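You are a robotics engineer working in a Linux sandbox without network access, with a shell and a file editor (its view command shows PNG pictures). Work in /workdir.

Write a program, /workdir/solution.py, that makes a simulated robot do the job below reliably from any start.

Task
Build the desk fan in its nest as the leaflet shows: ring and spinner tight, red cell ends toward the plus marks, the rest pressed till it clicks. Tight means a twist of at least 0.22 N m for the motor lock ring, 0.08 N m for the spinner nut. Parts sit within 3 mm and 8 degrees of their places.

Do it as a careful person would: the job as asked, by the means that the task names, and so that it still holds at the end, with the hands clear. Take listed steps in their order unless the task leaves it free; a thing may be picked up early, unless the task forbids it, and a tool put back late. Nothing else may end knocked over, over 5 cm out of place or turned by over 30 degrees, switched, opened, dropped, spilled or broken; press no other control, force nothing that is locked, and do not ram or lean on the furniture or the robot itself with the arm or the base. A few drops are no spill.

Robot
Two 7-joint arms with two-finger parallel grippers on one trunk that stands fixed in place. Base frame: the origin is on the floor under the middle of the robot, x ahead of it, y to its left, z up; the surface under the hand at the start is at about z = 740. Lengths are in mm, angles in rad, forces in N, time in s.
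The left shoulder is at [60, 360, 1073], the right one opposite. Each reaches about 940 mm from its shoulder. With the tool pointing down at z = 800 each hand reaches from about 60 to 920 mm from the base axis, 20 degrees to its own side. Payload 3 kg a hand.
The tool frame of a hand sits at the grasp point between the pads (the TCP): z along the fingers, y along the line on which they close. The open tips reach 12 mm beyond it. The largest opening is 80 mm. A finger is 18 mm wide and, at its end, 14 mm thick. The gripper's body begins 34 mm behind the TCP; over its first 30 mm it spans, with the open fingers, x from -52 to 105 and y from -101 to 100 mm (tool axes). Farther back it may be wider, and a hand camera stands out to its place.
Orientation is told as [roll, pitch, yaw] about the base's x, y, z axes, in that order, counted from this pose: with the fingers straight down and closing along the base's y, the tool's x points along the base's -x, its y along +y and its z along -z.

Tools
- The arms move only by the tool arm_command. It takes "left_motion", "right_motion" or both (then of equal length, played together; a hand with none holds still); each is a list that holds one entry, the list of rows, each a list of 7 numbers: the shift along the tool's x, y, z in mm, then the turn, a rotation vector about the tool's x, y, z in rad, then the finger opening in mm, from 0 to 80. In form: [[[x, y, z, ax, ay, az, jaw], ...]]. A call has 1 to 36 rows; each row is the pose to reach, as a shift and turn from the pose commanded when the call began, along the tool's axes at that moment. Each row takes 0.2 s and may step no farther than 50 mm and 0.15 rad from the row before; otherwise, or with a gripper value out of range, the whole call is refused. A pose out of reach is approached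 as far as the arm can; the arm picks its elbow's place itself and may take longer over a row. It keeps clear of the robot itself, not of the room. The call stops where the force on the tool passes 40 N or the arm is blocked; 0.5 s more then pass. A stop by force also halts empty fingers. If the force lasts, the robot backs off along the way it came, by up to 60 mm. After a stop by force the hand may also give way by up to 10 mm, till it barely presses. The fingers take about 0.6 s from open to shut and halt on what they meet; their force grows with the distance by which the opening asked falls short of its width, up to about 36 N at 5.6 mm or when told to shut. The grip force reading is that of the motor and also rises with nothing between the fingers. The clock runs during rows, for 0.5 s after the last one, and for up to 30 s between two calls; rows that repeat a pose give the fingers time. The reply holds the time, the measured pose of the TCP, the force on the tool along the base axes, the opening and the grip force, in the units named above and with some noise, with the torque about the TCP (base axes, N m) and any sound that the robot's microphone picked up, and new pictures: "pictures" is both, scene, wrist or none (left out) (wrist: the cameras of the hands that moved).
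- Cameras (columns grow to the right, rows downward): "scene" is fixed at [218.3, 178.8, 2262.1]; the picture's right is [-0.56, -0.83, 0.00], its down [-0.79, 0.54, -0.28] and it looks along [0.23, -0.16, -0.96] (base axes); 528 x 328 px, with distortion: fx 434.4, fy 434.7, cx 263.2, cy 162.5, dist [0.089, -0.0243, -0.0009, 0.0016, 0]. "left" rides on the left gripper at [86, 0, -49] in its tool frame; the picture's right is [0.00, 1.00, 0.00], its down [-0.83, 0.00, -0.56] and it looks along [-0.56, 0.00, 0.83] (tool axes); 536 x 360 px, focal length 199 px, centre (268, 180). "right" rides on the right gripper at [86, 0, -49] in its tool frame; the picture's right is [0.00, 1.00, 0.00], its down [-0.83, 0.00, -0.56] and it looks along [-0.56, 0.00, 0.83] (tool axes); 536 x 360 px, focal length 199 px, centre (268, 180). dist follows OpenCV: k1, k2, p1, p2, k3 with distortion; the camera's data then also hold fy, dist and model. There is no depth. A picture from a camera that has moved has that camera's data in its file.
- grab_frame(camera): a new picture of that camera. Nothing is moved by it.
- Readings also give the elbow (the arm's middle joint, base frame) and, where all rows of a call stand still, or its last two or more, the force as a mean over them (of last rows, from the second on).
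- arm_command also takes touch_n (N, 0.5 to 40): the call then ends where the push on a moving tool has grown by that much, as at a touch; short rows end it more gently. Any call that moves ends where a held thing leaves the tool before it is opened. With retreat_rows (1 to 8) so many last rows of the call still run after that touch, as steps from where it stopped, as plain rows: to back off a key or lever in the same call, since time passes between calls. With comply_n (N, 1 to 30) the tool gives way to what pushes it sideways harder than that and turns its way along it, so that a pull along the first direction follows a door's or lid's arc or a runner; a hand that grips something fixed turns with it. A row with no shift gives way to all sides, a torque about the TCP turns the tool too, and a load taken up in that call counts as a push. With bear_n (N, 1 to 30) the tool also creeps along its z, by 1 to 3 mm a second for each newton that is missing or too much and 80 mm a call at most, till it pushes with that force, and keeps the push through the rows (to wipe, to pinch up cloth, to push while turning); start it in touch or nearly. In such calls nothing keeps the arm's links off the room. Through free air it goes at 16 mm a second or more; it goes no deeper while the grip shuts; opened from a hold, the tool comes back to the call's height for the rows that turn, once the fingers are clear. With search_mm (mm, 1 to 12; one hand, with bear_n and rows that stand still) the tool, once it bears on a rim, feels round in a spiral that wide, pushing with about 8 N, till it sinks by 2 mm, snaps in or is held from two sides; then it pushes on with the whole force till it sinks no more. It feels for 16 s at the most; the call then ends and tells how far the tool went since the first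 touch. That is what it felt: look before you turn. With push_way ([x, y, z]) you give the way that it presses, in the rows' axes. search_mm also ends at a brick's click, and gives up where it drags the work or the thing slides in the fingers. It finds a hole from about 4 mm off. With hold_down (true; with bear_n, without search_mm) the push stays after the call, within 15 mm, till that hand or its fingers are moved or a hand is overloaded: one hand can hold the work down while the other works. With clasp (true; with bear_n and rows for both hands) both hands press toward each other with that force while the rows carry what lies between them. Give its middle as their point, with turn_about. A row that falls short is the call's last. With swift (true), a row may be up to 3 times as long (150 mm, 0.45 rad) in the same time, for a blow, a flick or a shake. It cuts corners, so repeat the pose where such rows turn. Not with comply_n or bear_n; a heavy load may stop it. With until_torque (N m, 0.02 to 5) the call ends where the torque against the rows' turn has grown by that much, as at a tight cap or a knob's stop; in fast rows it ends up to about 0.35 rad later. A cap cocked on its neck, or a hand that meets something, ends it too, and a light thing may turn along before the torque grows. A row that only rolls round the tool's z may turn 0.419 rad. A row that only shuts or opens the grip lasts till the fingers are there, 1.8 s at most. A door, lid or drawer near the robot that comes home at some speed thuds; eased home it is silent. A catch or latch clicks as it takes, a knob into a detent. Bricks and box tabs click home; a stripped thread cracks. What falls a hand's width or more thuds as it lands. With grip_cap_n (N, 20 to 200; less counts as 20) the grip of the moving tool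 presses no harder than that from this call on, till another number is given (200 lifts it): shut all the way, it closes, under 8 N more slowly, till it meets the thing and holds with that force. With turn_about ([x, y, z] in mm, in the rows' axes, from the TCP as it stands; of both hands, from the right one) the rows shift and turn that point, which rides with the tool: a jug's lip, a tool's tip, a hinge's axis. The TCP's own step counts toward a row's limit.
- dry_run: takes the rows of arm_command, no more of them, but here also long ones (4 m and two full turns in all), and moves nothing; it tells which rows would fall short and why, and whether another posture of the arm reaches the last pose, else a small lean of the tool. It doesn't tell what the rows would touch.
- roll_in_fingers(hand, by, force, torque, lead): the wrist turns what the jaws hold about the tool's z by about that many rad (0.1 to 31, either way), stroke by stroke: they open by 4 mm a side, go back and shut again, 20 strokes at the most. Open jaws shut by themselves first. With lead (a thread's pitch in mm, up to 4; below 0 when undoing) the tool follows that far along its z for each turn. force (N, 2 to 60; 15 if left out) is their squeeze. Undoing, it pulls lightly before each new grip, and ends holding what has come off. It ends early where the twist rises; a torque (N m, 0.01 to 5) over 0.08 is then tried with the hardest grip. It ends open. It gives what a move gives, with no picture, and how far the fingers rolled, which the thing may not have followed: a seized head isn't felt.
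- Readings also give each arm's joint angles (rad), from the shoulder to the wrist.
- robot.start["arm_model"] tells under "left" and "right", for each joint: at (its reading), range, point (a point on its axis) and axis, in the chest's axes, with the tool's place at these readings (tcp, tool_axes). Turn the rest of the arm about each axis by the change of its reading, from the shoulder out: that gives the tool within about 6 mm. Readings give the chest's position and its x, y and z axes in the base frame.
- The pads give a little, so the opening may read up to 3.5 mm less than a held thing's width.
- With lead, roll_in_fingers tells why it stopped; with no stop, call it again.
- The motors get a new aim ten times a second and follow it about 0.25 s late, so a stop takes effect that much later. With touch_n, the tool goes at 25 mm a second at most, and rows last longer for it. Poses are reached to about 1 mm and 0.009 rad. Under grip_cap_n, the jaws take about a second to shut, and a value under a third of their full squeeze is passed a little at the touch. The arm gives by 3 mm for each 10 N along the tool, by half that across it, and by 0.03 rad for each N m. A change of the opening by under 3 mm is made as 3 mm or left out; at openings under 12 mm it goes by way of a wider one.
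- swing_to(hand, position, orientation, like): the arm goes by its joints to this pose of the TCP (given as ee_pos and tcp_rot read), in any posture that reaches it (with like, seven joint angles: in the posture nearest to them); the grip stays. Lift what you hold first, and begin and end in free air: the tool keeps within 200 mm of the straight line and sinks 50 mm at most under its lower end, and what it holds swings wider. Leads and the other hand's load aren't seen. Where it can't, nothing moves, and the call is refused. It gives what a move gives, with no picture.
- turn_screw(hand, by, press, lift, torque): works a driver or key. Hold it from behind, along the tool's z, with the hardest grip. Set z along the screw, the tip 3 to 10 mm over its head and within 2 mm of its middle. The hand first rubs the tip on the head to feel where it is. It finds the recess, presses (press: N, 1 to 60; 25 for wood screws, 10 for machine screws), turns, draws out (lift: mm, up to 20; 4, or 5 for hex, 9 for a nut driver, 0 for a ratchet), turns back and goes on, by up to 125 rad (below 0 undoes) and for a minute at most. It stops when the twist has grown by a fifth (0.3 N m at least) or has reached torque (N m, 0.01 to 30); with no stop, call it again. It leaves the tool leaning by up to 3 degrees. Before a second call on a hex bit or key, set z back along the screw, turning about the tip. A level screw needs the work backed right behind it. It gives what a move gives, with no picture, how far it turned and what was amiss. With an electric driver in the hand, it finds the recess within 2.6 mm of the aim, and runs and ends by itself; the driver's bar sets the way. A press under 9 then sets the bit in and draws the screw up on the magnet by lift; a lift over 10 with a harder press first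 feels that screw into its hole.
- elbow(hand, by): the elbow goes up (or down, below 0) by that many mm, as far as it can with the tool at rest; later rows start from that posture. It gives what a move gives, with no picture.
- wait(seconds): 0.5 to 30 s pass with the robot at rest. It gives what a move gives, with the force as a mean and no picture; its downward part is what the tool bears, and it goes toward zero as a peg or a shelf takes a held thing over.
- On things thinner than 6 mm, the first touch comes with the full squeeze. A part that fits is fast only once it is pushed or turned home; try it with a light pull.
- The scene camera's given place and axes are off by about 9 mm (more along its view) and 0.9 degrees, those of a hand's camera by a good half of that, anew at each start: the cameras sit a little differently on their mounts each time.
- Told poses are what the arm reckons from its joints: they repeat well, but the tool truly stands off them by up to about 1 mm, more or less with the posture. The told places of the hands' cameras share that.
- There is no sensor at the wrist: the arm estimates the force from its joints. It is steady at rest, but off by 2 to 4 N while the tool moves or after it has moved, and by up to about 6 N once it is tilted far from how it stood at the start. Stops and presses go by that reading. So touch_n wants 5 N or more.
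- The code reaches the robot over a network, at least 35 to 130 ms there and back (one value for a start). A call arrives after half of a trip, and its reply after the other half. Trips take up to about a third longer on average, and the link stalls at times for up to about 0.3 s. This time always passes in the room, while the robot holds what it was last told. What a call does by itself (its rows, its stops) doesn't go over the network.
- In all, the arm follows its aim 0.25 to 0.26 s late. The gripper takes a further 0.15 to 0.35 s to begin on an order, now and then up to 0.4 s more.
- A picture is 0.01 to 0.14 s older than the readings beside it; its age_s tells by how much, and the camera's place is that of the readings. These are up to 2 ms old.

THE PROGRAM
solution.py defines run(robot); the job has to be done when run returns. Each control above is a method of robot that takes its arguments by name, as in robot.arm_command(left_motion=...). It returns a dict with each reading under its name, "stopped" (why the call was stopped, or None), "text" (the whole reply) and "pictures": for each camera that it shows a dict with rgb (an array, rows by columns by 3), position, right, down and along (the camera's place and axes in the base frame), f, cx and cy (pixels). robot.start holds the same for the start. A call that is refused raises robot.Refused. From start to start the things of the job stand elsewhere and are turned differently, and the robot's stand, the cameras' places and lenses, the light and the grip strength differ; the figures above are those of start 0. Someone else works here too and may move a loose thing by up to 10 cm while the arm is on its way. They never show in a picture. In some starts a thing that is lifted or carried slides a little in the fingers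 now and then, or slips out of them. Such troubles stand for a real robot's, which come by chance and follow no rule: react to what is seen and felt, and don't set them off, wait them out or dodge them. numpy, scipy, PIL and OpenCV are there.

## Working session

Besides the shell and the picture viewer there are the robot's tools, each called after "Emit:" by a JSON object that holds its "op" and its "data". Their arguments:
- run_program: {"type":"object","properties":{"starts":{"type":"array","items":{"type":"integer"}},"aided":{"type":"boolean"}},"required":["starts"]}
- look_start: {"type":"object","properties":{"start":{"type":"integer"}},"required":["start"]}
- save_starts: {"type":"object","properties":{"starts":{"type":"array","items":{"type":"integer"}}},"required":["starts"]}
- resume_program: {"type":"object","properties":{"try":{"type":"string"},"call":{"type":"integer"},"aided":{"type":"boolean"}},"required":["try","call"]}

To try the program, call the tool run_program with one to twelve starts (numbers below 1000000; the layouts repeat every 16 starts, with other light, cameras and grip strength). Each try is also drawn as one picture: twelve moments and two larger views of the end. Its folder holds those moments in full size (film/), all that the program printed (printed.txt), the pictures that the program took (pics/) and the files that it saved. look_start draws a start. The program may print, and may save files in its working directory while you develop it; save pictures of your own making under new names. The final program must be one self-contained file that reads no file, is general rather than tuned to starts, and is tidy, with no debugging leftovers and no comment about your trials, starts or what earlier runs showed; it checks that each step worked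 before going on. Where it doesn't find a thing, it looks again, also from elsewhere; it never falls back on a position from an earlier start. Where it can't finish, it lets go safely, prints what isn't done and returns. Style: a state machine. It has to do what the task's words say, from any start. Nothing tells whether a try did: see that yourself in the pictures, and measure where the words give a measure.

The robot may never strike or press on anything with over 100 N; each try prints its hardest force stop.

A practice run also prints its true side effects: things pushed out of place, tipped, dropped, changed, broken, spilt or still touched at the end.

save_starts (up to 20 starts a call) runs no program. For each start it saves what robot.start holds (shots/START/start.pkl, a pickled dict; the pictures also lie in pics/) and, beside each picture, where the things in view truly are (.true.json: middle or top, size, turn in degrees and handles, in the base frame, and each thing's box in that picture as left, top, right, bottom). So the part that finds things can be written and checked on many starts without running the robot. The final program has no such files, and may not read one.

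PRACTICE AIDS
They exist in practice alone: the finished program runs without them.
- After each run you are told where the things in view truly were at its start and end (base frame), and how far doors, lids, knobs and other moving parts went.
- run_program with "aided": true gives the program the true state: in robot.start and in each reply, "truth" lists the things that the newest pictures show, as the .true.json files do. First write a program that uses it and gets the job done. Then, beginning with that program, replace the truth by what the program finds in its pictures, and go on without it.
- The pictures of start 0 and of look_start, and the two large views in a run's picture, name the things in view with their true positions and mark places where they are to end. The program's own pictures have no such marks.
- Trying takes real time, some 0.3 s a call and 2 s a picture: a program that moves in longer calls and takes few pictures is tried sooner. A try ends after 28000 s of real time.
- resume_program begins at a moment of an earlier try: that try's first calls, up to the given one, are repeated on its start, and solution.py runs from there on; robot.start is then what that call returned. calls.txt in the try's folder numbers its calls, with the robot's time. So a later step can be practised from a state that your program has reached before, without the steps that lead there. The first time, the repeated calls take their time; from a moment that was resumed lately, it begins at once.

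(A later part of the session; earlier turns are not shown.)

```bash
cd /workdir && cat src/p6_view.py src/p7_find.py src/p8_table.py src/p8s_stray.py
```

```text
# ---------------------------------------------------------------------------------------------
# Pictures
# ---------------------------------------------------------------------------------------------

def sample(image, pixels):
    """The image's values at these pixels; beyond its border they repeat."""
    flat = np.asarray(pixels, np.float32).reshape(-1, pixels.shape[-2], 2)
    values = cv2.remap(image, flat, None, cv2.INTER_LINEAR, borderMode=cv2.BORDER_REPLICATE)
    return values.reshape(pixels.shape[:-1] + image.shape[2:])


def blur(image, sigma):
    return cv2.GaussianBlur(image, (0, 0), sigma)


def summit(values, index):
    """Where, to a fraction of a step, a row of values peaks beside this index."""
    if not 0 < index < len(values) - 1:
        return float(index)
    before, top, after = values[index - 1:index + 2]
    return index + float(np.clip(0.5 * (before - after) / min(before - 2 * top + after, -1e-9), -0.5, 0.5))


class View:
    """A picture from a hand's camera."""

    def __init__(self, arm):
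        picture = arm.link.reply["pictures"][arm.side]
        self.arm, self.tool, self.opening = arm, arm.pose, arm.opening
        self.rgb = picture["rgb"].astype(np.float32)
        self.focal, self.centre = picture["f"], np.array([picture["cx"], picture["cy"]])
        axes = np.column_stack([picture[name] for name in ("right", "down", "along")])
        self.told = Pose(np.array(picture["position"], float), Rotation.from_matrix(axes).as_matrix())
        self.open = self.unmasked()
        self.masks = {}

    @property
    def camera(self):
        return self.told.then(self.arm.mount)

    def project(self, points, camera=None):
        local = (camera or self.camera).local(points)
        return self.centre + self.focal * local[..., :2] / np.maximum(local[..., 2:], 1)

    def cast(self, pixels, z):
        """The points at this height that the pixels show."""
        camera = self.camera
        rays = np.insert((np.asarray(pixels) - self.centre) / self.focal, 2, 1, axis=-1) @ camera.rot.T
        return camera.pos + rays * (z - camera.pos[2]) / np.minimum(rays[..., 2:], -1e-3)

    def unmasked(self):
        """The pixels that the hand's own fingers leave free."""
        mask = np.zeros(self.rgb.shape[:2], np.uint8)
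        mask[2:-10, 2:-2] = 1
        for piece, side in product(FINGER_PIECES, (1, -1)):
            corners = self.project(self.tool.point((piece + [0, self.opening / 2, 0]) * [1, side, 1]))
            cv2.fillConvexPoly(mask, cv2.convexHull(np.clip(corners, -2000, 2000).astype(np.int32)), 0)
        return mask

    def shows(self, pixels):
        column, row = np.moveaxis(np.rint(np.clip(pixels, 0, np.array(self.open.shape[::-1]) - 1)).astype(int), -1, 0)
        return self.open[row, column] > 0

    @cached_property
    def tones(self):
        """Each pixel in the terms of Colour."""
        smooth = blur(self.rgb, 0.7) / self.arm.white
        logs = np.log(smooth + 4)
        red, blue = logs[..., 0] - logs[..., 1], logs[..., 2] - logs[..., 1]
        table = smooth[(red < -0.35) & (blue < -0.14) & (self.open > 0), 1]
        return red, blue, smooth.max(axis=2) / (np.median(table) if len(table) > 500 else 85)

    def mask(self, colours):
        """1 for the pixels that have one of these colours."""
        if colours not in self.masks:
            self.masks[colours] = np.any([
                np.all([(low <= tone) & (tone < high) for tone, (low, high) in zip(self.tones, colour.value)], axis=0)
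                for colour in colours], axis=0).astype(np.float32)
        return self.masks[colours]

    def field(self, patch):
        """An image that is higher by about 1 inside the patch than outside."""
        return self.mask(patch.colours) if patch.colours else 4 * self.channels["dark"]

    @cached_property
    def channels(self):
        """Redness, yellowness and darkness, for finding the fan's marks."""
        red, green, blue = np.log(np.moveaxis(self.rgb, -1, 0) + 12)
        return {"red": red - green, "yellow": (red + green) / 2 - blue, "dark": -(red + green) / 2}


FINGER_PIECES = (np.vstack([lattice((-10, 10), (0, 16), 13), lattice((-10, 10), (0, 19), -12)]),
                 np.vstack([lattice((-11, 11), (7, 19), -8), lattice((-13, 13), (12, 31), -24),
                            lattice((-14, 14), (10, 31), -40)]))


# ---------------------------------------------------------------------------------------------
# The fan's marks
# ---------------------------------------------------------------------------------------------

@dataclass(frozen=True)
class Mark:
    """Paint or metal that lies flat in the fan's body."""
    point: tuple
    channel: str
    bars: tuple             # the half sizes of the rectangles that it is made of, and their offset in y

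    def template(self, grain, reach=9):
        x, y = np.mgrid[-reach:reach + grain / 2:grain, -reach:reach + grain / 2:grain]
        cover = [np.clip((a - abs(x)) / grain + 0.5, 0, 1) * np.clip((b - abs(y - at)) / grain + 0.5, 0, 1)
                 for a, b, at in self.bars]
        return blur(np.max(cover, axis=0).astype(np.float32), 0.6 / grain)


PLUS_MARKS = tuple(Mark((FOOT, y, 8.8), "red", ((5.5, 1.2, 0), (1.2, 5.5, 0))) for y in (-73, 45))
MINUS_MARKS = tuple(Mark((FOOT, y, 8.8), "dark", ((5.5, 1.2, 0),)) for y in (-45, 73))
PADS = Mark((0, 0, 8.8), "yellow", ((2.5, 2, -6), (2.5, 2, 6)))
MARKS = (*PLUS_MARKS, *MINUS_MARKS, PADS)


def spot_mark(view, fan, mark, within):
    """The pixel at which a mark shows within so many mm of its place, and how well it matches."""
    grain, reach = 0.4, 9.2
    steps = np.arange(-round((reach + within) / grain), round((reach + within) / grain) + 1) * grain
    pixels = view.project(fan.point(mark.point + lattice(steps, steps, 0)))
    flat = sample(view.channels[mark.channel], pixels.reshape(len(steps), len(steps), 2))
    match = cv2.matchTemplate(flat, mark.template(grain, reach), cv2.TM_CCOEFF_NORMED)
    row, column = np.unravel_index(match.argmax(), match.shape)
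    shift = np.array([summit(match[:, column], row), summit(match[row], column)]) - (len(match) - 1) / 2
    found = mark.point + np.r_[shift * grain, 0]
    whole = view.shows(view.project(fan.point(found + lattice((-7, 0, 7), (-7, 0, 7), 0)))).all()
    return view.project(fan.point(found)), match.max() * whole


def find_fan(view):
    """The body's rough pose, from two plus marks that have their minus marks beside them, or None."""
    first, second = (np.array(mark.point) for mark in PLUS_MARKS)
    red = blur(view.channels["red"], 1.3) - blur(view.channels["red"], 4)
    pale = blur(view.rgb.min(axis=2), 5) > 1.6 * np.median(view.rgb.min(axis=2))
    peaks = (red == ndimage.maximum_filter(red, 9)) & (red > 0.03) & pale & (view.open > 0)
    best, best_match = None, 0.5
    for a, b in permutations(view.cast(np.argwhere(peaks)[:, ::-1], TABLE + first[2]), 2):
        if abs(apart(a, b) - apart(first, second)) < 8 and apart(a, view.camera.pos) < 300:
            rot = spin(np.arctan2(a[0] - b[0], b[1] - a[1]))
            fan = Pose((a + b - rot @ (first + second)) / 2, rot)
            match = min(spot_mark(view, fan, mark, 3)[1] for mark in PLUS_MARKS + MINUS_MARKS)
            if match > best_match:
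                best, best_match = fan, match
    return best


def measure_marks(views, fan, marks, within, calibrate=False):
    """The body's pose from its marks, or None; it may also find how the camera sits on its mount."""
    sightings = [(view, mark, pixel) for view, mark in product(views, marks)
                 for pixel, match in [spot_mark(view, fan, mark, within)] if match > 0.7]
    if len(sightings) < (8 if calibrate else 2):
        return None
    arm = views[0].arm

    def unpack(values):
        mount = Pose(values[3:6], Rotation.from_rotvec(values[6:] / 500).as_matrix()) if calibrate else arm.mount
        return Pose(fan.pos + [values[0], values[1], 0], spin(values[2] / 200) @ fan.rot), mount

    def misses(values):
        body, mount = unpack(values)
        gaps = [view.project(body.point(mark.point), view.told.then(mount)) - pixel for view, mark, pixel in sightings]
        return np.r_[np.ravel(gaps), values / (40 if calibrate else 3)]

    result = least_squares(misses, np.zeros(9 if calibrate else 3), loss="soft_l1", f_scale=0.5)
    if np.median(abs(result.fun)) > 1.0:
        return None
    body, arm.mount = unpack(result.x)
    return body


def white_of(views, fan):
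    """The tint in which a camera shows the grey nest plate."""
    shades = []
    for view in views:
        pixels = view.project(fan.point(lattice(np.arange(-84, 50, 6), (-108, -100, -92, 92, 100, 108), 6)))
        shades += list(sample(view.rgb, pixels)[view.shows(pixels)])
    shades = np.array([shade for shade in shades if shade.max() < 245]) + 1
    return np.median(shades / shades[:, 1:2], axis=0).astype(np.float32)


# ---------------------------------------------------------------------------------------------
# Finding parts
# ---------------------------------------------------------------------------------------------

def in_front(view, corners, near=30.0):
    """The corners of a convex shape, cut off where it comes too near the camera's plane."""
    depths = view.camera.local(corners)[:, 2] - near
    far = depths >= 0
    share = (depths[far, None] / (depths[far, None] - depths[~far]))[..., None]
    cuts = corners[far, None] * (1 - share) + corners[~far] * share
    return np.vstack([corners[far], cuts.reshape(-1, 3)])


def outline(view, patch, pose):
    """Points along a patch's outline, their pixels and outward normals, as far as the view shows them."""
    corners = pose.point(patch.corners)
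    sight = view.camera.pos - corners.mean(axis=0)
    turned_away = patch.facing is not None and pose.rot @ patch.facing @ sight < 0.3 * np.linalg.norm(sight)
    corners = in_front(view, corners)
    if turned_away or len(corners) < 3:
        return np.zeros((0, 3)), np.zeros((0, 2)), np.zeros((0, 2))
    pixels = view.project(corners)
    hull = cv2.convexHull(pixels.astype(np.float32), returnPoints=False).ravel()
    hull = np.r_[hull, hull[0]]
    sides = np.diff(pixels[hull], axis=0)
    lengths = np.linalg.norm(sides, axis=1) + 1e-9
    ends = np.r_[0, np.cumsum(lengths)]
    count = int(np.clip(ends[-1] / 2.5, 10, 160))
    stops = (np.arange(count) + 0.5) * ends[-1] / count
    side = np.searchsorted(ends, stops) - 1
    share = ((stops - ends[side]) / lengths[side])[:, None]
    points = corners[hull[side]] * (1 - share) + corners[hull[side + 1]] * share
    normals = sides[side, ::-1] * [1, -1] / lengths[side, None]
    pixels = view.project(points)
    shown = view.shows(pixels + 2 * normals) & view.shows(pixels - 2 * normals)
    return points[shown], pixels[shown], normals[shown]


def likeness(views, kind, pose):
    """For each patch in view, from 0 to 1, how well the pictures agree with it."""
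    scores = []
    for patch in kind.looks:
        edges, fills = [], []
        for view in views:
            _, pixels, normals = outline(view, patch, pose)
            if len(pixels):
                field = view.field(patch)
                middle = view.project(pose.point(patch.corners.mean(axis=0)))
                size = np.linalg.norm(pixels - middle, axis=1, keepdims=True)
                inside = sample(field, pixels - np.minimum(0.6 * size, 2.0) * normals)
                outside = sample(field, pixels + np.clip(0.13 * size, 2.5, 4.0) * normals)
                edges += list(np.clip(inside - outside, 0, 1) if patch.edged else np.ones(len(pixels)))
                within = np.vstack([middle + share * (pixels - middle) for share in (0.45, 0.75)])
                fills += list(sample(field, within)[view.shows(within)])
        if len(edges) >= 6:
            scores.append(np.mean(edges) * (np.mean(fills) if patch.filled and fills else 1))
        else:
            scores.append(np.nan)
    return np.array(scores)


def edge_offsets(view, patch, pixels, normals, within):
    """How far along each normal the patch's edge is seen, and whether it is."""
    steps = np.arange(-within - 2.0, within + 2.1, 0.5)
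    rays = pixels[:, None] + steps[:, None] * normals[:, None]
    shades, field = sample(view.rgb, rays), sample(view.field(patch), rays)
    slope = np.linalg.norm(shades[:, 5:-3] - shades[:, 3:-5], axis=2)
    inside, outside = field[:, :-8], field[:, 8:]
    agrees = np.clip(inside - (0.4 if patch.colours and within < 5 else 1) * outside, 0, 1) * view.shows(rays[:, 4:-4])
    best = np.argmax(np.sqrt(slope) * agrees * np.exp(-(steps[4:-4] / within) ** 2 / 2), axis=1)
    offsets = np.array([summit(row, index) for row, index in zip(slope, best)]) / 2 - within
    return offsets, agrees[np.arange(len(best)), best] > 0.5


def align(views, kind, pose, ways=np.eye(3)[:2], axes=UP[None]):
    """The pose, shifted along `ways` and turned about `axes`, that lays the outlines on the edges seen."""
    for within in (7, 4, 2.5, 2.5):
        rates, offsets = [], []
        for view, patch in product(views, [patch for patch in kind.looks if patch.edged]):
            points, pixels, normals = outline(view, patch, pose)
            if len(points):
                offset, seen = edge_offsets(view, patch, pixels, normals, within)
                motions = [*ways, *(np.cross(axis, points - pose.pos) / 50 for axis in axes)]
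                rate = [((view.project(points + motion) - pixels) * normals).sum(axis=1) for motion in motions]
                rates += list(np.transpose(rate)[seen])
                offsets += list(offset[seen])
        if len(offsets) < 6:
            break
        rates, offsets, change = np.array(rates), np.array(offsets), np.zeros(len(ways) + len(axes))
        for scale in (within, within / 2, 0.7, 0.7):
            weighted = rates.T / (1 + ((offsets - rates @ change) / scale) ** 2)
            change = np.linalg.solve(weighted @ rates + 0.1 * np.eye(len(change)), weighted @ offsets)
        pose = pose.turned(change[len(ways):] @ axes / 50, pose.pos)
        pose = Pose(pose.pos + change[:len(ways)] @ ways, pose.rot)
    return pose


def swung(view, kind, pose):
    """The pose of a long part that may have swung about the line between the pads, or None."""
    axes = view.tool.rot.T
    poses = [pose.turned(angle * axes[1], view.tool.pos) for angle in np.arange(-0.24, 0.24, 0.012)]
    pose = align([view], kind, max(poses, key=lambda pose: np.nansum(likeness([view], kind, pose))), axes, axes[1:])
    return pose if all(likeness([view], kind, pose) > 0.4) else None


def measure_by_part(views, fan, step):
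    """The body's pose from a part that sits in it, or None; a cell has play along its length."""
    place = place_of(step, fan)
    pose = align(views, step.kind, place, place.rot.T[1:2] if step.kind is CELL else np.eye(3)[:2])
    return Pose(fan.pos + pose.pos - place.pos, fan.rot) if likeness(views, step.kind, pose)[0] > 0.4 else None


def overhead(views, field, points):
    """A field of the pictures as it would be seen from above at these points; steep views count most."""
    total, weight = np.zeros((2, *points.shape[:2]), np.float32)
    for view in views:
        pixels = view.project(points)
        sight = view.camera.pos - points
        steep = (sight[..., 2] ** 2 / (sight ** 2).sum(axis=2)) ** 3 * view.shows(pixels)
        total += steep * sample(field(view), pixels)
        weight += steep
    return total / (weight + 1e-4)


def stencil(corners):
    """Two filters: the mean inside this outline, and the mean in a band round it."""
    size = int(np.linalg.norm(corners[:, :2], axis=1).max() / CELL_SIZE) + 6
    blob = np.zeros((2 * size + 1, 2 * size + 1), np.uint8)
    cv2.fillConvexPoly(blob, cv2.convexHull(np.rint(corners[:, 1::-1] / CELL_SIZE + size).astype(np.int32)), 1)
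    gap = ndimage.distance_transform_edt(blob == 0)
    band = (gap > 1.5) & (gap < 4)
    return np.float32(blob / blob.sum()), np.float32(band / band.sum())


def candidates(views, kind, grid, ground, allowed):
    """Points of a grid at which a part of this kind may stand, with bare ground round it."""
    key = kind.looks[0]
    flat = overhead(views, lambda view: view.field(key), grid + key.corners[:, 2].mean() * UP)
    answers = []
    for yaw in np.arange(16) * PI / 16 if abs(kind.half[0] - kind.half[1]) > 5 else [0]:
        blob, band = stencil(key.corners @ spin(yaw).T)
        answers.append(cv2.filter2D(flat, -1, blob - band) * np.minimum(2 * cv2.filter2D(ground, -1, band), 1))
    answer = blur(np.max(answers, axis=0), 0.8)
    peaks = (answer == ndimage.maximum_filter(answer, 9)) & (answer > 0.2) & allowed
    return grid[peaks][np.argsort(-answer[peaks])[:10]]


def examine(views, kind, point):
    """The part of this kind that best fits the pictures near a point."""
    poses = [Pose(point, spin(yaw)) for yaw in np.arange(0, kind.symmetry or 0.01, min(PI / 18, 4 / kind.radius))]
    pose = max(poses, key=lambda pose: np.nansum(likeness(views, kind, pose)))
    pose = align(views, kind, pose, axes=UP[None] * (kind.symmetry > 0))
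    scores = likeness(views, kind, pose)
    key = scores[0] * np.nanprod([score for patch, score in zip(kind.looks[1:], scores[1:]) if not patch.edged])
    # Any shaded side looks half like the hole of a lying part, so only a clear one counts.
    details = [score ** 3 / 2 if kind.fallen == 1 and not patch.colours else score - 0.25
               for patch, score in zip(kind.looks[1:], scores[1:]) if patch.edged]
    return Part(kind, pose, float(key - (0.4 if kind.fallen else 0.25) + np.nansum(details)) if key > 0.35 else 0.0)


def best_match(views, kinds, near):
    """The part that close pictures show about this point, or None."""
    starts = near + np.array([(0, 0, 0), (5, 0, 0), (-5, 0, 0), (0, 5, 0), (0, -5, 0)])
    part = max((examine(views, kind, start) for kind in kinds for start in starts), key=lambda part: part.evidence)
    return part if part.evidence > 0.1 else None


def find_parts(views, kinds, grid, allowed=True):
    """The parts that the pictures show on a grid; of two that would overlap, the likelier counts."""
    def nearest(kind, point):
        showing = [view for view in views if len(outline(view, kind.looks[0], Pose(point, np.eye(3)))[0]) >= 6]
        return sorted(showing, key=lambda view: np.linalg.norm(view.camera.pos - point))[:3]

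    ground = overhead(views, lambda view: view.mask((GREEN,)), grid)
    guesses = [examine(nearest(kind, point), kind, point)
               for kind in kinds for point in candidates(views, kind, grid, ground, allowed)]
    parts = []
    for guess in sorted(guesses, key=lambda part: -part.evidence):
        overlaps = any(part.covers(guess.pose.pos, 5) or guess.covers(part.pose.pos, 5) for part in parts)
        if guess.evidence > 0.25 and not overlaps:
            parts.append(guess)
    return parts


# ---------------------------------------------------------------------------------------------
# The table
# ---------------------------------------------------------------------------------------------

FLAT_THING, CARTON, LEAFLET, LEAFLET_SLOPE = 14.0, 118.0, 270.0, 1.45


def bare_cells(views):
    """The map's cells in which some picture shows the table's own top."""
    bare = np.zeros(MAP_SHAPE, bool)
    for view in views:
        pixels = view.project(GRID)
        bare |= (sample(view.mask((GREEN,)), pixels) > 0.5) & view.shows(pixels)
    return bare


def table_top(bare):
    """The rectangle round the largest bare stretch."""
    labels, count = ndimage.label(ndimage.binary_opening(bare, iterations=3))
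    if not count:
        raise Setback("the table is not to be seen")
    largest = np.argwhere(labels == 1 + np.bincount(labels.ravel())[1:].argmax())
    corners = cv2.boxPoints(cv2.minAreaRect(largest[:, ::-1].astype(np.int32)))
    return cv2.fillConvexPoly(np.zeros(MAP_SHAPE, np.uint8), corners.astype(np.int32), 1) > 0


def large_things(views, unknown):
    """The height of each cell under the things at the table's back: a brown carton and the leaning leaflet."""
    labels, _ = ndimage.label(ndimage.binary_opening(unknown, iterations=7))
    large = (labels > 0) & (np.bincount(labels.ravel())[labels] * CELL_SIZE ** 2 > 12000)
    large = ndimage.maximum_filter(ndimage.binary_dilation(large, iterations=7, mask=unknown), 5)
    brown = blur(overhead(views, lambda view: view.mask((GOLD, ORANGE)), GRID) * large, 8) > 0.15
    ramp = np.minimum(5 + LEAFLET_SLOPE * CELL_SIZE * np.cumsum(large, axis=0), LEAFLET)
    return large * np.where(brown, CARTON, ramp)


def map_table(views, fan, done, kinds):
    """The loose parts, the clutter, and the cells on which a part may be set down."""
    def clear_of(parts, margin):
        gaps = Terrain(Clutter(), fan, done, parts).gaps(GRID[::2, ::2].reshape(-1, 3)).min(axis=1)
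        return (gaps > margin).reshape(GRID[::2, ::2].shape[:2]).repeat(2, axis=0).repeat(2, axis=1)

    bare = bare_cells(views)
    top = table_top(bare)
    inner = ndimage.binary_erosion(top, iterations=3)
    parts = find_parts(views, [kind for kind in kinds if kind.radius > 55], GRID, inner & clear_of([], 2))
    heights = large_things(views, inner & ~bare & clear_of(parts, 15))
    parts += find_parts(views, [kind for kind in kinds if kind.radius <= 55], GRID,
                        inner & clear_of(parts, 2) & (heights == 0))
    flat = ndimage.binary_opening(inner & ~bare & clear_of(parts, 12), iterations=4)
    return parts, Clutter(np.maximum(heights, FLAT_THING * flat)), ndimage.binary_erosion(top, iterations=16)


# ---------------------------------------------------------------------------------------------
# A part that has fallen on the nest or the fan
# ---------------------------------------------------------------------------------------------

OVER_NEST = np.moveaxis(np.mgrid[-220:140:4.0, -180:180:4.0, 6:110:4.0], 0, -1)
ON_GREY = {(DARK, BLACK): (SOOT,), (PALE, DARK): (WHITE,)}      # the ranges that set grey parts off from the nest


def silhouette(view, kind, pose):
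    """The pixels that a part's first patch covers."""
    corners = view.project(pose.point(kind.looks[0].corners))
    hull = cv2.convexHull(np.int32(16 * np.clip(corners, -2000, 2000)))
    return cv2.fillConvexPoly(np.zeros_like(view.open), hull, 1, shift=4)


def best_cover(gains, kind, spot):
    """The part, at any height and tilt over about this spot, whose silhouettes gain the most."""
    def pose_of(values):
        rot = Rotation.from_rotvec([*values[3:5], 0]).as_matrix() @ spin(values[5])
        return Pose(spot + values[:3] - rot @ kind.looks[0].corners.mean(axis=0), rot)

    def loss(values):
        pose = pose_of(values)
        covered = sum(cv2.sumElems(cv2.copyTo(gain, silhouette(view, kind, pose)))[0] for view, gain in gains.items())
        return -covered * (1 - 2 / kind.radius * values[3:5] @ values[3:5])

    reach = 4 + 0.7 * kind.radius
    bounds = [(-reach, reach), (-reach, reach), (-reach, 1.5 * reach), (-0.8, 0.8), (-0.8, 0.8), (0, kind.symmetry)]
    best = differential_evolution(loss, bounds, popsize=6, maxiter=80, tol=0.002, seed=0, polish=False)
    return Part(kind, pose_of(best.x), -best.fun)


def find_stray(views, kinds, fan, terrain, known):
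    """The part that lies on the nest or the fan, at whatever height and tilt, and is none of those known; or None."""
    key = kinds[0].looks[0]
    colours = ON_GREY.get(key.colours, key.colours)
    airy = kinds[0] in (PROPELLER, GUARD)
    gains = {view: (view.mask(colours) - (0.2 if airy else 0.4)) * view.open for view in views}
    for view, part in product(views, known):
        if set(part.kind.looks[0].colours) & set(key.colours):
            gains[view] *= 1 - cv2.dilate(silhouette(view, part.kind, part.pose), None, iterations=2)
    space = fan.point(OVER_NEST)
    votes = sum(sample(gain - 0.3 * (1 - view.open), view.project(space)) for view, gain in gains.items())
    size = min(kinds[0].half) / 8
    votes = ndimage.gaussian_filter(votes, size) - ndimage.gaussian_filter(np.maximum(votes, 0), 3 * size)
    floor = (terrain.tops * (terrain.gaps(space[:, :, 0].reshape(-1, 3)) == 0)).max(axis=1)
    votes *= OVER_NEST[..., 2] > floor.reshape(*space.shape[:2], 1)
    peaks = (votes == ndimage.maximum_filter(votes, (7, 7, 15))) & (votes > 0)
    found = []
    for spot in space[peaks][np.argsort(-votes[peaks])[:4]]:
        part = max((best_cover(gains, kind, spot) for kind in kinds), key=lambda part: part.evidence)
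        seen = replace(part.kind, looks=(replace(part.kind.looks[0], colours=colours), *part.kind.looks[1:]))
        pose = align(views, seen, part.pose, np.eye(3), np.eye(3))
        found.append(Part(part.kind, pose, likeness(views, seen, pose)[0]))
        found[-1].rough=part.pose; found[-1].all=np.r_[part.evidence/1000,likeness(views, seen, pose)]; found[-1].mid=spot
    return found
```

```bash
cd /workdir && cat dev/ed.py dev/build.sh dev/trace.py tmp/dropdata.py tmp/t_stray.py; diff -r src src_old6 | head -80
```

```text
def sub(f,a,b,n=1):
    f='/workdir/src/'+f if '/' not in f else f
    s=open(f).read(); assert a in s,(f,a); open(f,'w').write(s.replace(a,b) if n==0 else s.replace(a,b,n))
cd /workdir; cat src/p*.py "$@" > solution.py; python3 -m pyflakes solution.py 2>/dev/null | head; python3 -c "import solution"


import sys, time, traceback, pickle
_call=Link.call
def call(self,control,**a):
    try: return _call(self,control,**a)
    finally:
        r=self.reply; h=a.get('hand') or ('left' if 'left_motion' in a else 'right')
        o={k:v for k,v in a.items() if not k.endswith('_motion') and k not in('hand','push_way','like','position','orientation')}
        n=len(a[h+'_motion'][0]) if h+'_motion' in a else 0
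        extra=[l for l in r['text'].split('\n') if not l.startswith(('left_','right_','chest','clock','stops so','truth')) and 'joints allow' not in l and 'picture' not in l]
        JOB.ncall+=1
        with open('trace.txt','a') as f:
            print(f"{JOB.ncall} {JOB.tag()} {h[0]} t={r['clock']} n={n} {o or ''} p={r[h+'_ee_pos']} r={r[h+'_tcp_rot']} F={r[h+'_ft_force']} Tz={r[h+'_torque'][2]} w={r[h+'_grip_width']} q3={r[h+'_joint angles'][2]}"
                  +(f" H={JOB.height():.1f}" if JOB.hold is not None and JOB.plan else ''),' | '.join(extra)[:400],file=f)
Link.call=call
_vinit=View.__init__
def vinit(s,arm):
    _vinit(s,arm); r=arm.link.reply
    rec={k:v for k,v in r.items() if k not in('pictures','text')}; pic=dict(r['pictures'][arm.side]); rgb=pic.pop('rgb')
    rec.update(pic=pic,hand=arm.side,tag=JOB.tag(),png=cv2.imencode('.png',rgb)[1],hold=None if JOB.hold is None else (JOB.hold.pos,JOB.hold.rot),ndone=len(JOB.done),ncall=JOB.ncall,
               fan=(JOB.fans[arm].pos,JOB.fans[arm].rot) if JOB.fans else None,part=JOB.plan and (JOB.plan.part.pose.pos,JOB.plan.part.pose.rot))
    with open('views.pkl','ab') as f: pickle.dump(rec,f)
View.__init__=vinit
_pp=pressing_pose
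def pressing_pose(*a):
    t=_pp(*a); JOB.note('press at',np.round(t.pos,1),f'yaw {tool_yaw(t):.2f} pitch {tool_pitch(t):.2f}'); return t
class DevJob(Job):
    ncall=0; state='start'
    def tag(s): return f"{s.state}:{s.step.kind.name.replace(' ','_') if len(s.done)<len(STEPS) else 'end'}"
    def note(s,*a):
        with open('trace.txt','a') as f: print('#',*a,file=f)
def _wrapstate(name):
    f=getattr(Job,name)
    def g(s):
        s.state=name; t=time.process_time()
        try: r=f(s)
        except Setback as e: s.note('SETBACK',name,e); raise
        if name=='choose' and r is not State.FINISH:
            p=s.plan; s.note('plan',p.part.kind.fallen,p.arm.side,'final' if p.final else 'RELAY',np.round(p.tool.pos),p.grip.width,p.jaw,f'yaw {tool_yaw(p.tool):.2f} pitch {tool_pitch(p.tool):.2f} ->',np.round(p.goal.pos),f'yaw {tool_yaw(p.moved_to(p.goal)):.2f} cost {p.cost:.1f} cpu {time.process_time()-t:.1f}')
        if name=='calibrate':
            cal={}
            for a in s.arms:
                cal[a.side]=(a.mount.pos,a.mount.rot); cal['fan'+a.side]=(s.fans[a].pos,s.fans[a].rot); cal['white'+a.side]=a.white
                s.note('cal',a.side,np.round(s.fans[a].pos,2),round(s.fans[a].yaw,4),np.round(a.mount.pos,1))
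            pickle.dump(cal,open('cal.pkl','wb'))
        if name=='measure': a=s.plan.arm; s.note('fan',a.side,np.round(s.fans[a].pos[:2],2),round(s.fans[a].yaw,4),'goal',np.round(s.plan.goal.pos[:2],2))
        if name=='survey': s.note('survey',[(p.kind.name[-6:],p.kind.fallen,*map(int,p.pose.pos[:2]),round(p.evidence,2)) for p in s.parts],f'cpu {time.process_time()-t:.1f}')
        return r
    setattr(DevJob,name,g)
for st in State: _wrapstate(st.name.lower())
def run(robot):
    global JOB
    JOB=DevJob(robot)
    try: JOB.run()
    except Exception: print(traceback.format_exc()[-900:])
    print('clock',JOB.link.reply['clock'],'calls',JOB.ncall)
_ex=examine
def examine(v,k,p):
    r=_ex(v,k,p)
    if JOB.state=='sight': JOB.note('sight',round(r.evidence,2),round(r.pose.yaw,3))
    return r

# throwaway: let parts fall over the nest and photograph them
_carry=DevJob.carry
def setup(s):
    if hasattr(s,'rng'): return
    seed=int(abs(s.link.robot.start['pictures']['left']['rgb'].astype(int).sum()))
    s.rng=np.random.default_rng(seed)
    s.mode=MODES[0]
def carry(s):
    setup(s)
    plan=s.plan; arm,part=plan.arm,plan.part; k=len(s.done)
    if not plan.final or k not in s.mode: return _carry(s)
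    start=arm.pose.point(s.hold.pos); terrain=s.terrain(without=part)
    hand=arm.pose.point(HAND_BODY)[:,2].min()-start[2]
    clear=max(terrain.highest(start,plan.goal.pos,part.kind.radius+25)+12,terrain.highest(start,plan.goal.pos,125)+18-hand,start[2]-TABLE+15,50)
    arm.lift(TABLE+clear-start[2],stride=20)
    end=plan.goal.raised(TABLE+clear-plan.goal.pos[2]).then(s.hold.inverse())
    poses=arm.path(end,6); m=part.kind.radius*0.6
    def over(p):
        l=s.fan.local(p.point(s.hold.pos)); return -165-m<l[0]<74+m and abs(l[1])<115+m and apart(p.pos,end.pos)>15
    cand=[p for p in poses if over(p)] or poses[-1:]
    p=cand[s.rng.integers(len(cand))]
    arm.move(p,stride=35); s.note('DROP',part.kind.name,np.round(s.fan.local(p.point(s.hold.pos))))
    s.hold=None; arm.grip(plan.grip.width+14); arm.lift(50)
    mid=s.fan.point([-45,0,0]); s.state='coarse'
    for t in (-2.3,-1.15,0,1.15,2.3):
        s.look(arm,mid,arm.easy_yaw(mid)+t,0.0,0,175)
    s.state='fine'
    ts=[t for v in [s.link.reply] for t in v.get('truth',[]) if t['name']==part.kind.name]
    if ts:
        t=min(ts,key=lambda t:apart(t['centre'],p.pos)); spot=at_height(t['centre'],TABLE)
        s.note('LANDED',t['name'],np.round(s.fan.local(t['centre'])),'tilt',t['tilt'],t['foot_top_z'])
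        try:
            for turn,ahead in INSPECTION_LOOKS:
                s.look(arm,spot,arm.easy_yaw(spot)+turn,0.0,ahead,max(t['foot_top_z'][1]-TABLE+32,s.terrain().highest(spot,spot,60)+25))
        except Setback as e: s.note('fine failed',e); arm.withdraw()
    else: s.note('LANDED unseen')
    r=s.accomplish()
    return State.FINISH if k==max(s.mode) else r
DevJob.carry=carry
_measure=DevJob.measure
def measure(s):
    setup(s)
    return State.APPROACH if len(s.done)>=min(s.mode) else _measure(s)
DevJob.measure=measure
import sys; sys.path.insert(0,'/workdir/dev')
from off import *
cv2.setNumThreads(1); np.set_printoptions(suppress=True)
cases=pickle.load(open('/workdir/tmp/stray.pkl','rb'))
def known_of(k,g,t,d):
    r=g['coarse'][0]; fan=S.Pose(*r['fan']); known=[]
    seen={}
    for r in g['coarse']:
        for u in r['truth']:
            if u['name'] in KIND and np.linalg.norm(np.subtract(u['centre'],t['centre']))>3: seen[(u['name'],round(u['centre'][0]/8),round(u['centre'][1]/8))]=u
    for u in seen.values():
        p=true_pose(u)
        if u['tilt']>5: p=S.Pose(np.array(u['centre'])-KIND[u['name']].tall/2*S.UP,p.rot)
        known.append(S.Part(KIND[u['name']],p))
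    return fan,known
def terrain_of(k,fan,d):
    n=0 if d.startswith('035') else min(k,5 if k>4 else 3)
    return S.Terrain(S.Clutter(),fan,list(S.STEPS[:n]),[],True)
def centre(part):
    k=part.kind; return part.pose.point([0,0,k.tall/2])
def tilt(p): return np.degrees(np.arccos(p.rot[2,2]))
if __name__=='__main__':
  which=sys.argv[1]; ids=[int(a) for a in sys.argv[2:]]
  for i,(d,k,t,loc,g) in enumerate(cases):
    if ids and i not in ids: continue
    if loc[2]<0: continue
    A=arms_for(d); V=[mk(r,A) for r in (g['coarse'] if which!='g' else [])+(g['fine'] if which!='c' else [])]
    fan,known=known_of(k,g,t,d); kinds=[x for x in S.KINDS if x.name==t['name']]
    t0=time.time(); F=S.find_stray(V,kinds,fan,terrain_of(k,fan,d),known); F.sort(key=lambda p:-np.nan_to_num(p.evidence))
    print(i,t['name'],loc,'tilt',t['tilt'],f'{time.time()-t0:.0f}s')
    for p in F[:2]: print('     ',p.kind.fallen,(centre(p)-t['centre']).round(1),f'tilt {tilt(p.pose):.0f} rough {tilt(p.rough):.0f}',(p.rough.point([0,0,p.kind.tall/2])-t['centre']).round(1),(p.mid-t['centre']).round(),p.all.round(2)[:4],flush=True)
diff -r src/p1_head.py src_old6/p1_head.py
15c15
< from scipy.optimize import differential_evolution, least_squares
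---
> from scipy.optimize import least_squares
diff -r src/p1k_kit.py src_old6/p1k_kit.py
19,20d18
<     SOOT = (-0.27, 0.14), (-0.2, 0.25), (0, 1.0)
<     WHITE = (-0.25, 0.14), (-0.2, 0.2), (1.85, 9)
23c21
< GREEN, TEAL, SKY, BLUE, MINT, PINK, RED, ORANGE, GOLD, BLACK, DARK, PALE, SOOT, WHITE = Colour
---
> GREEN, TEAL, SKY, BLUE, MINT, PINK, RED, ORANGE, GOLD, BLACK, DARK, PALE = Colour
98c96
<                  (Patch(lathe((50, 3), (59, 11), (50, 19)), (SKY, MINT), edged=False),
---
>                  (Patch(lathe((59, 11)), (SKY, MINT), edged=False),
diff -r src/p4_plan.py src_old6/p4_plan.py
45,47c45,46
< def fan_bulk(done, hollow):
<     """The nest and the fan, as far as the steps `done` have built it; its basket may count as solid."""
<     basket = [post(26, 23), *(post(7, z + 4, x, y) for x, y, z in lathe((68, 42), (56, 18)))]
---
> def fan_bulk(done):
>     """The nest and the fan, as far as the steps `done` have built it."""
49,50c48
<               slab(FOOT - 12, FOOT + 12, 12, 26, 88), slab(FOOT + 25, -66, 19, 40),
<               *(basket if hollow else [post(74.5, 46)]),
---
>               slab(FOOT - 12, FOOT + 12, 12, 26, 88), slab(FOOT + 25, 0, 19, 40), post(74.5, 46),
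81c79
<     def __init__(self, clutter, fan, done, parts, hollow=False):
---
>     def __init__(self, clutter, fan, done, parts):
84c82
<         for pose, blocks in [(fan, fan_bulk(done, hollow))] + [(part.pose, bulk(part.kind)) for part in parts]:
---
>         for pose, blocks in [(fan, fan_bulk(done))] + [(part.pose, bulk(part.kind)) for part in parts]:
Only in src: p8s_stray.py
```

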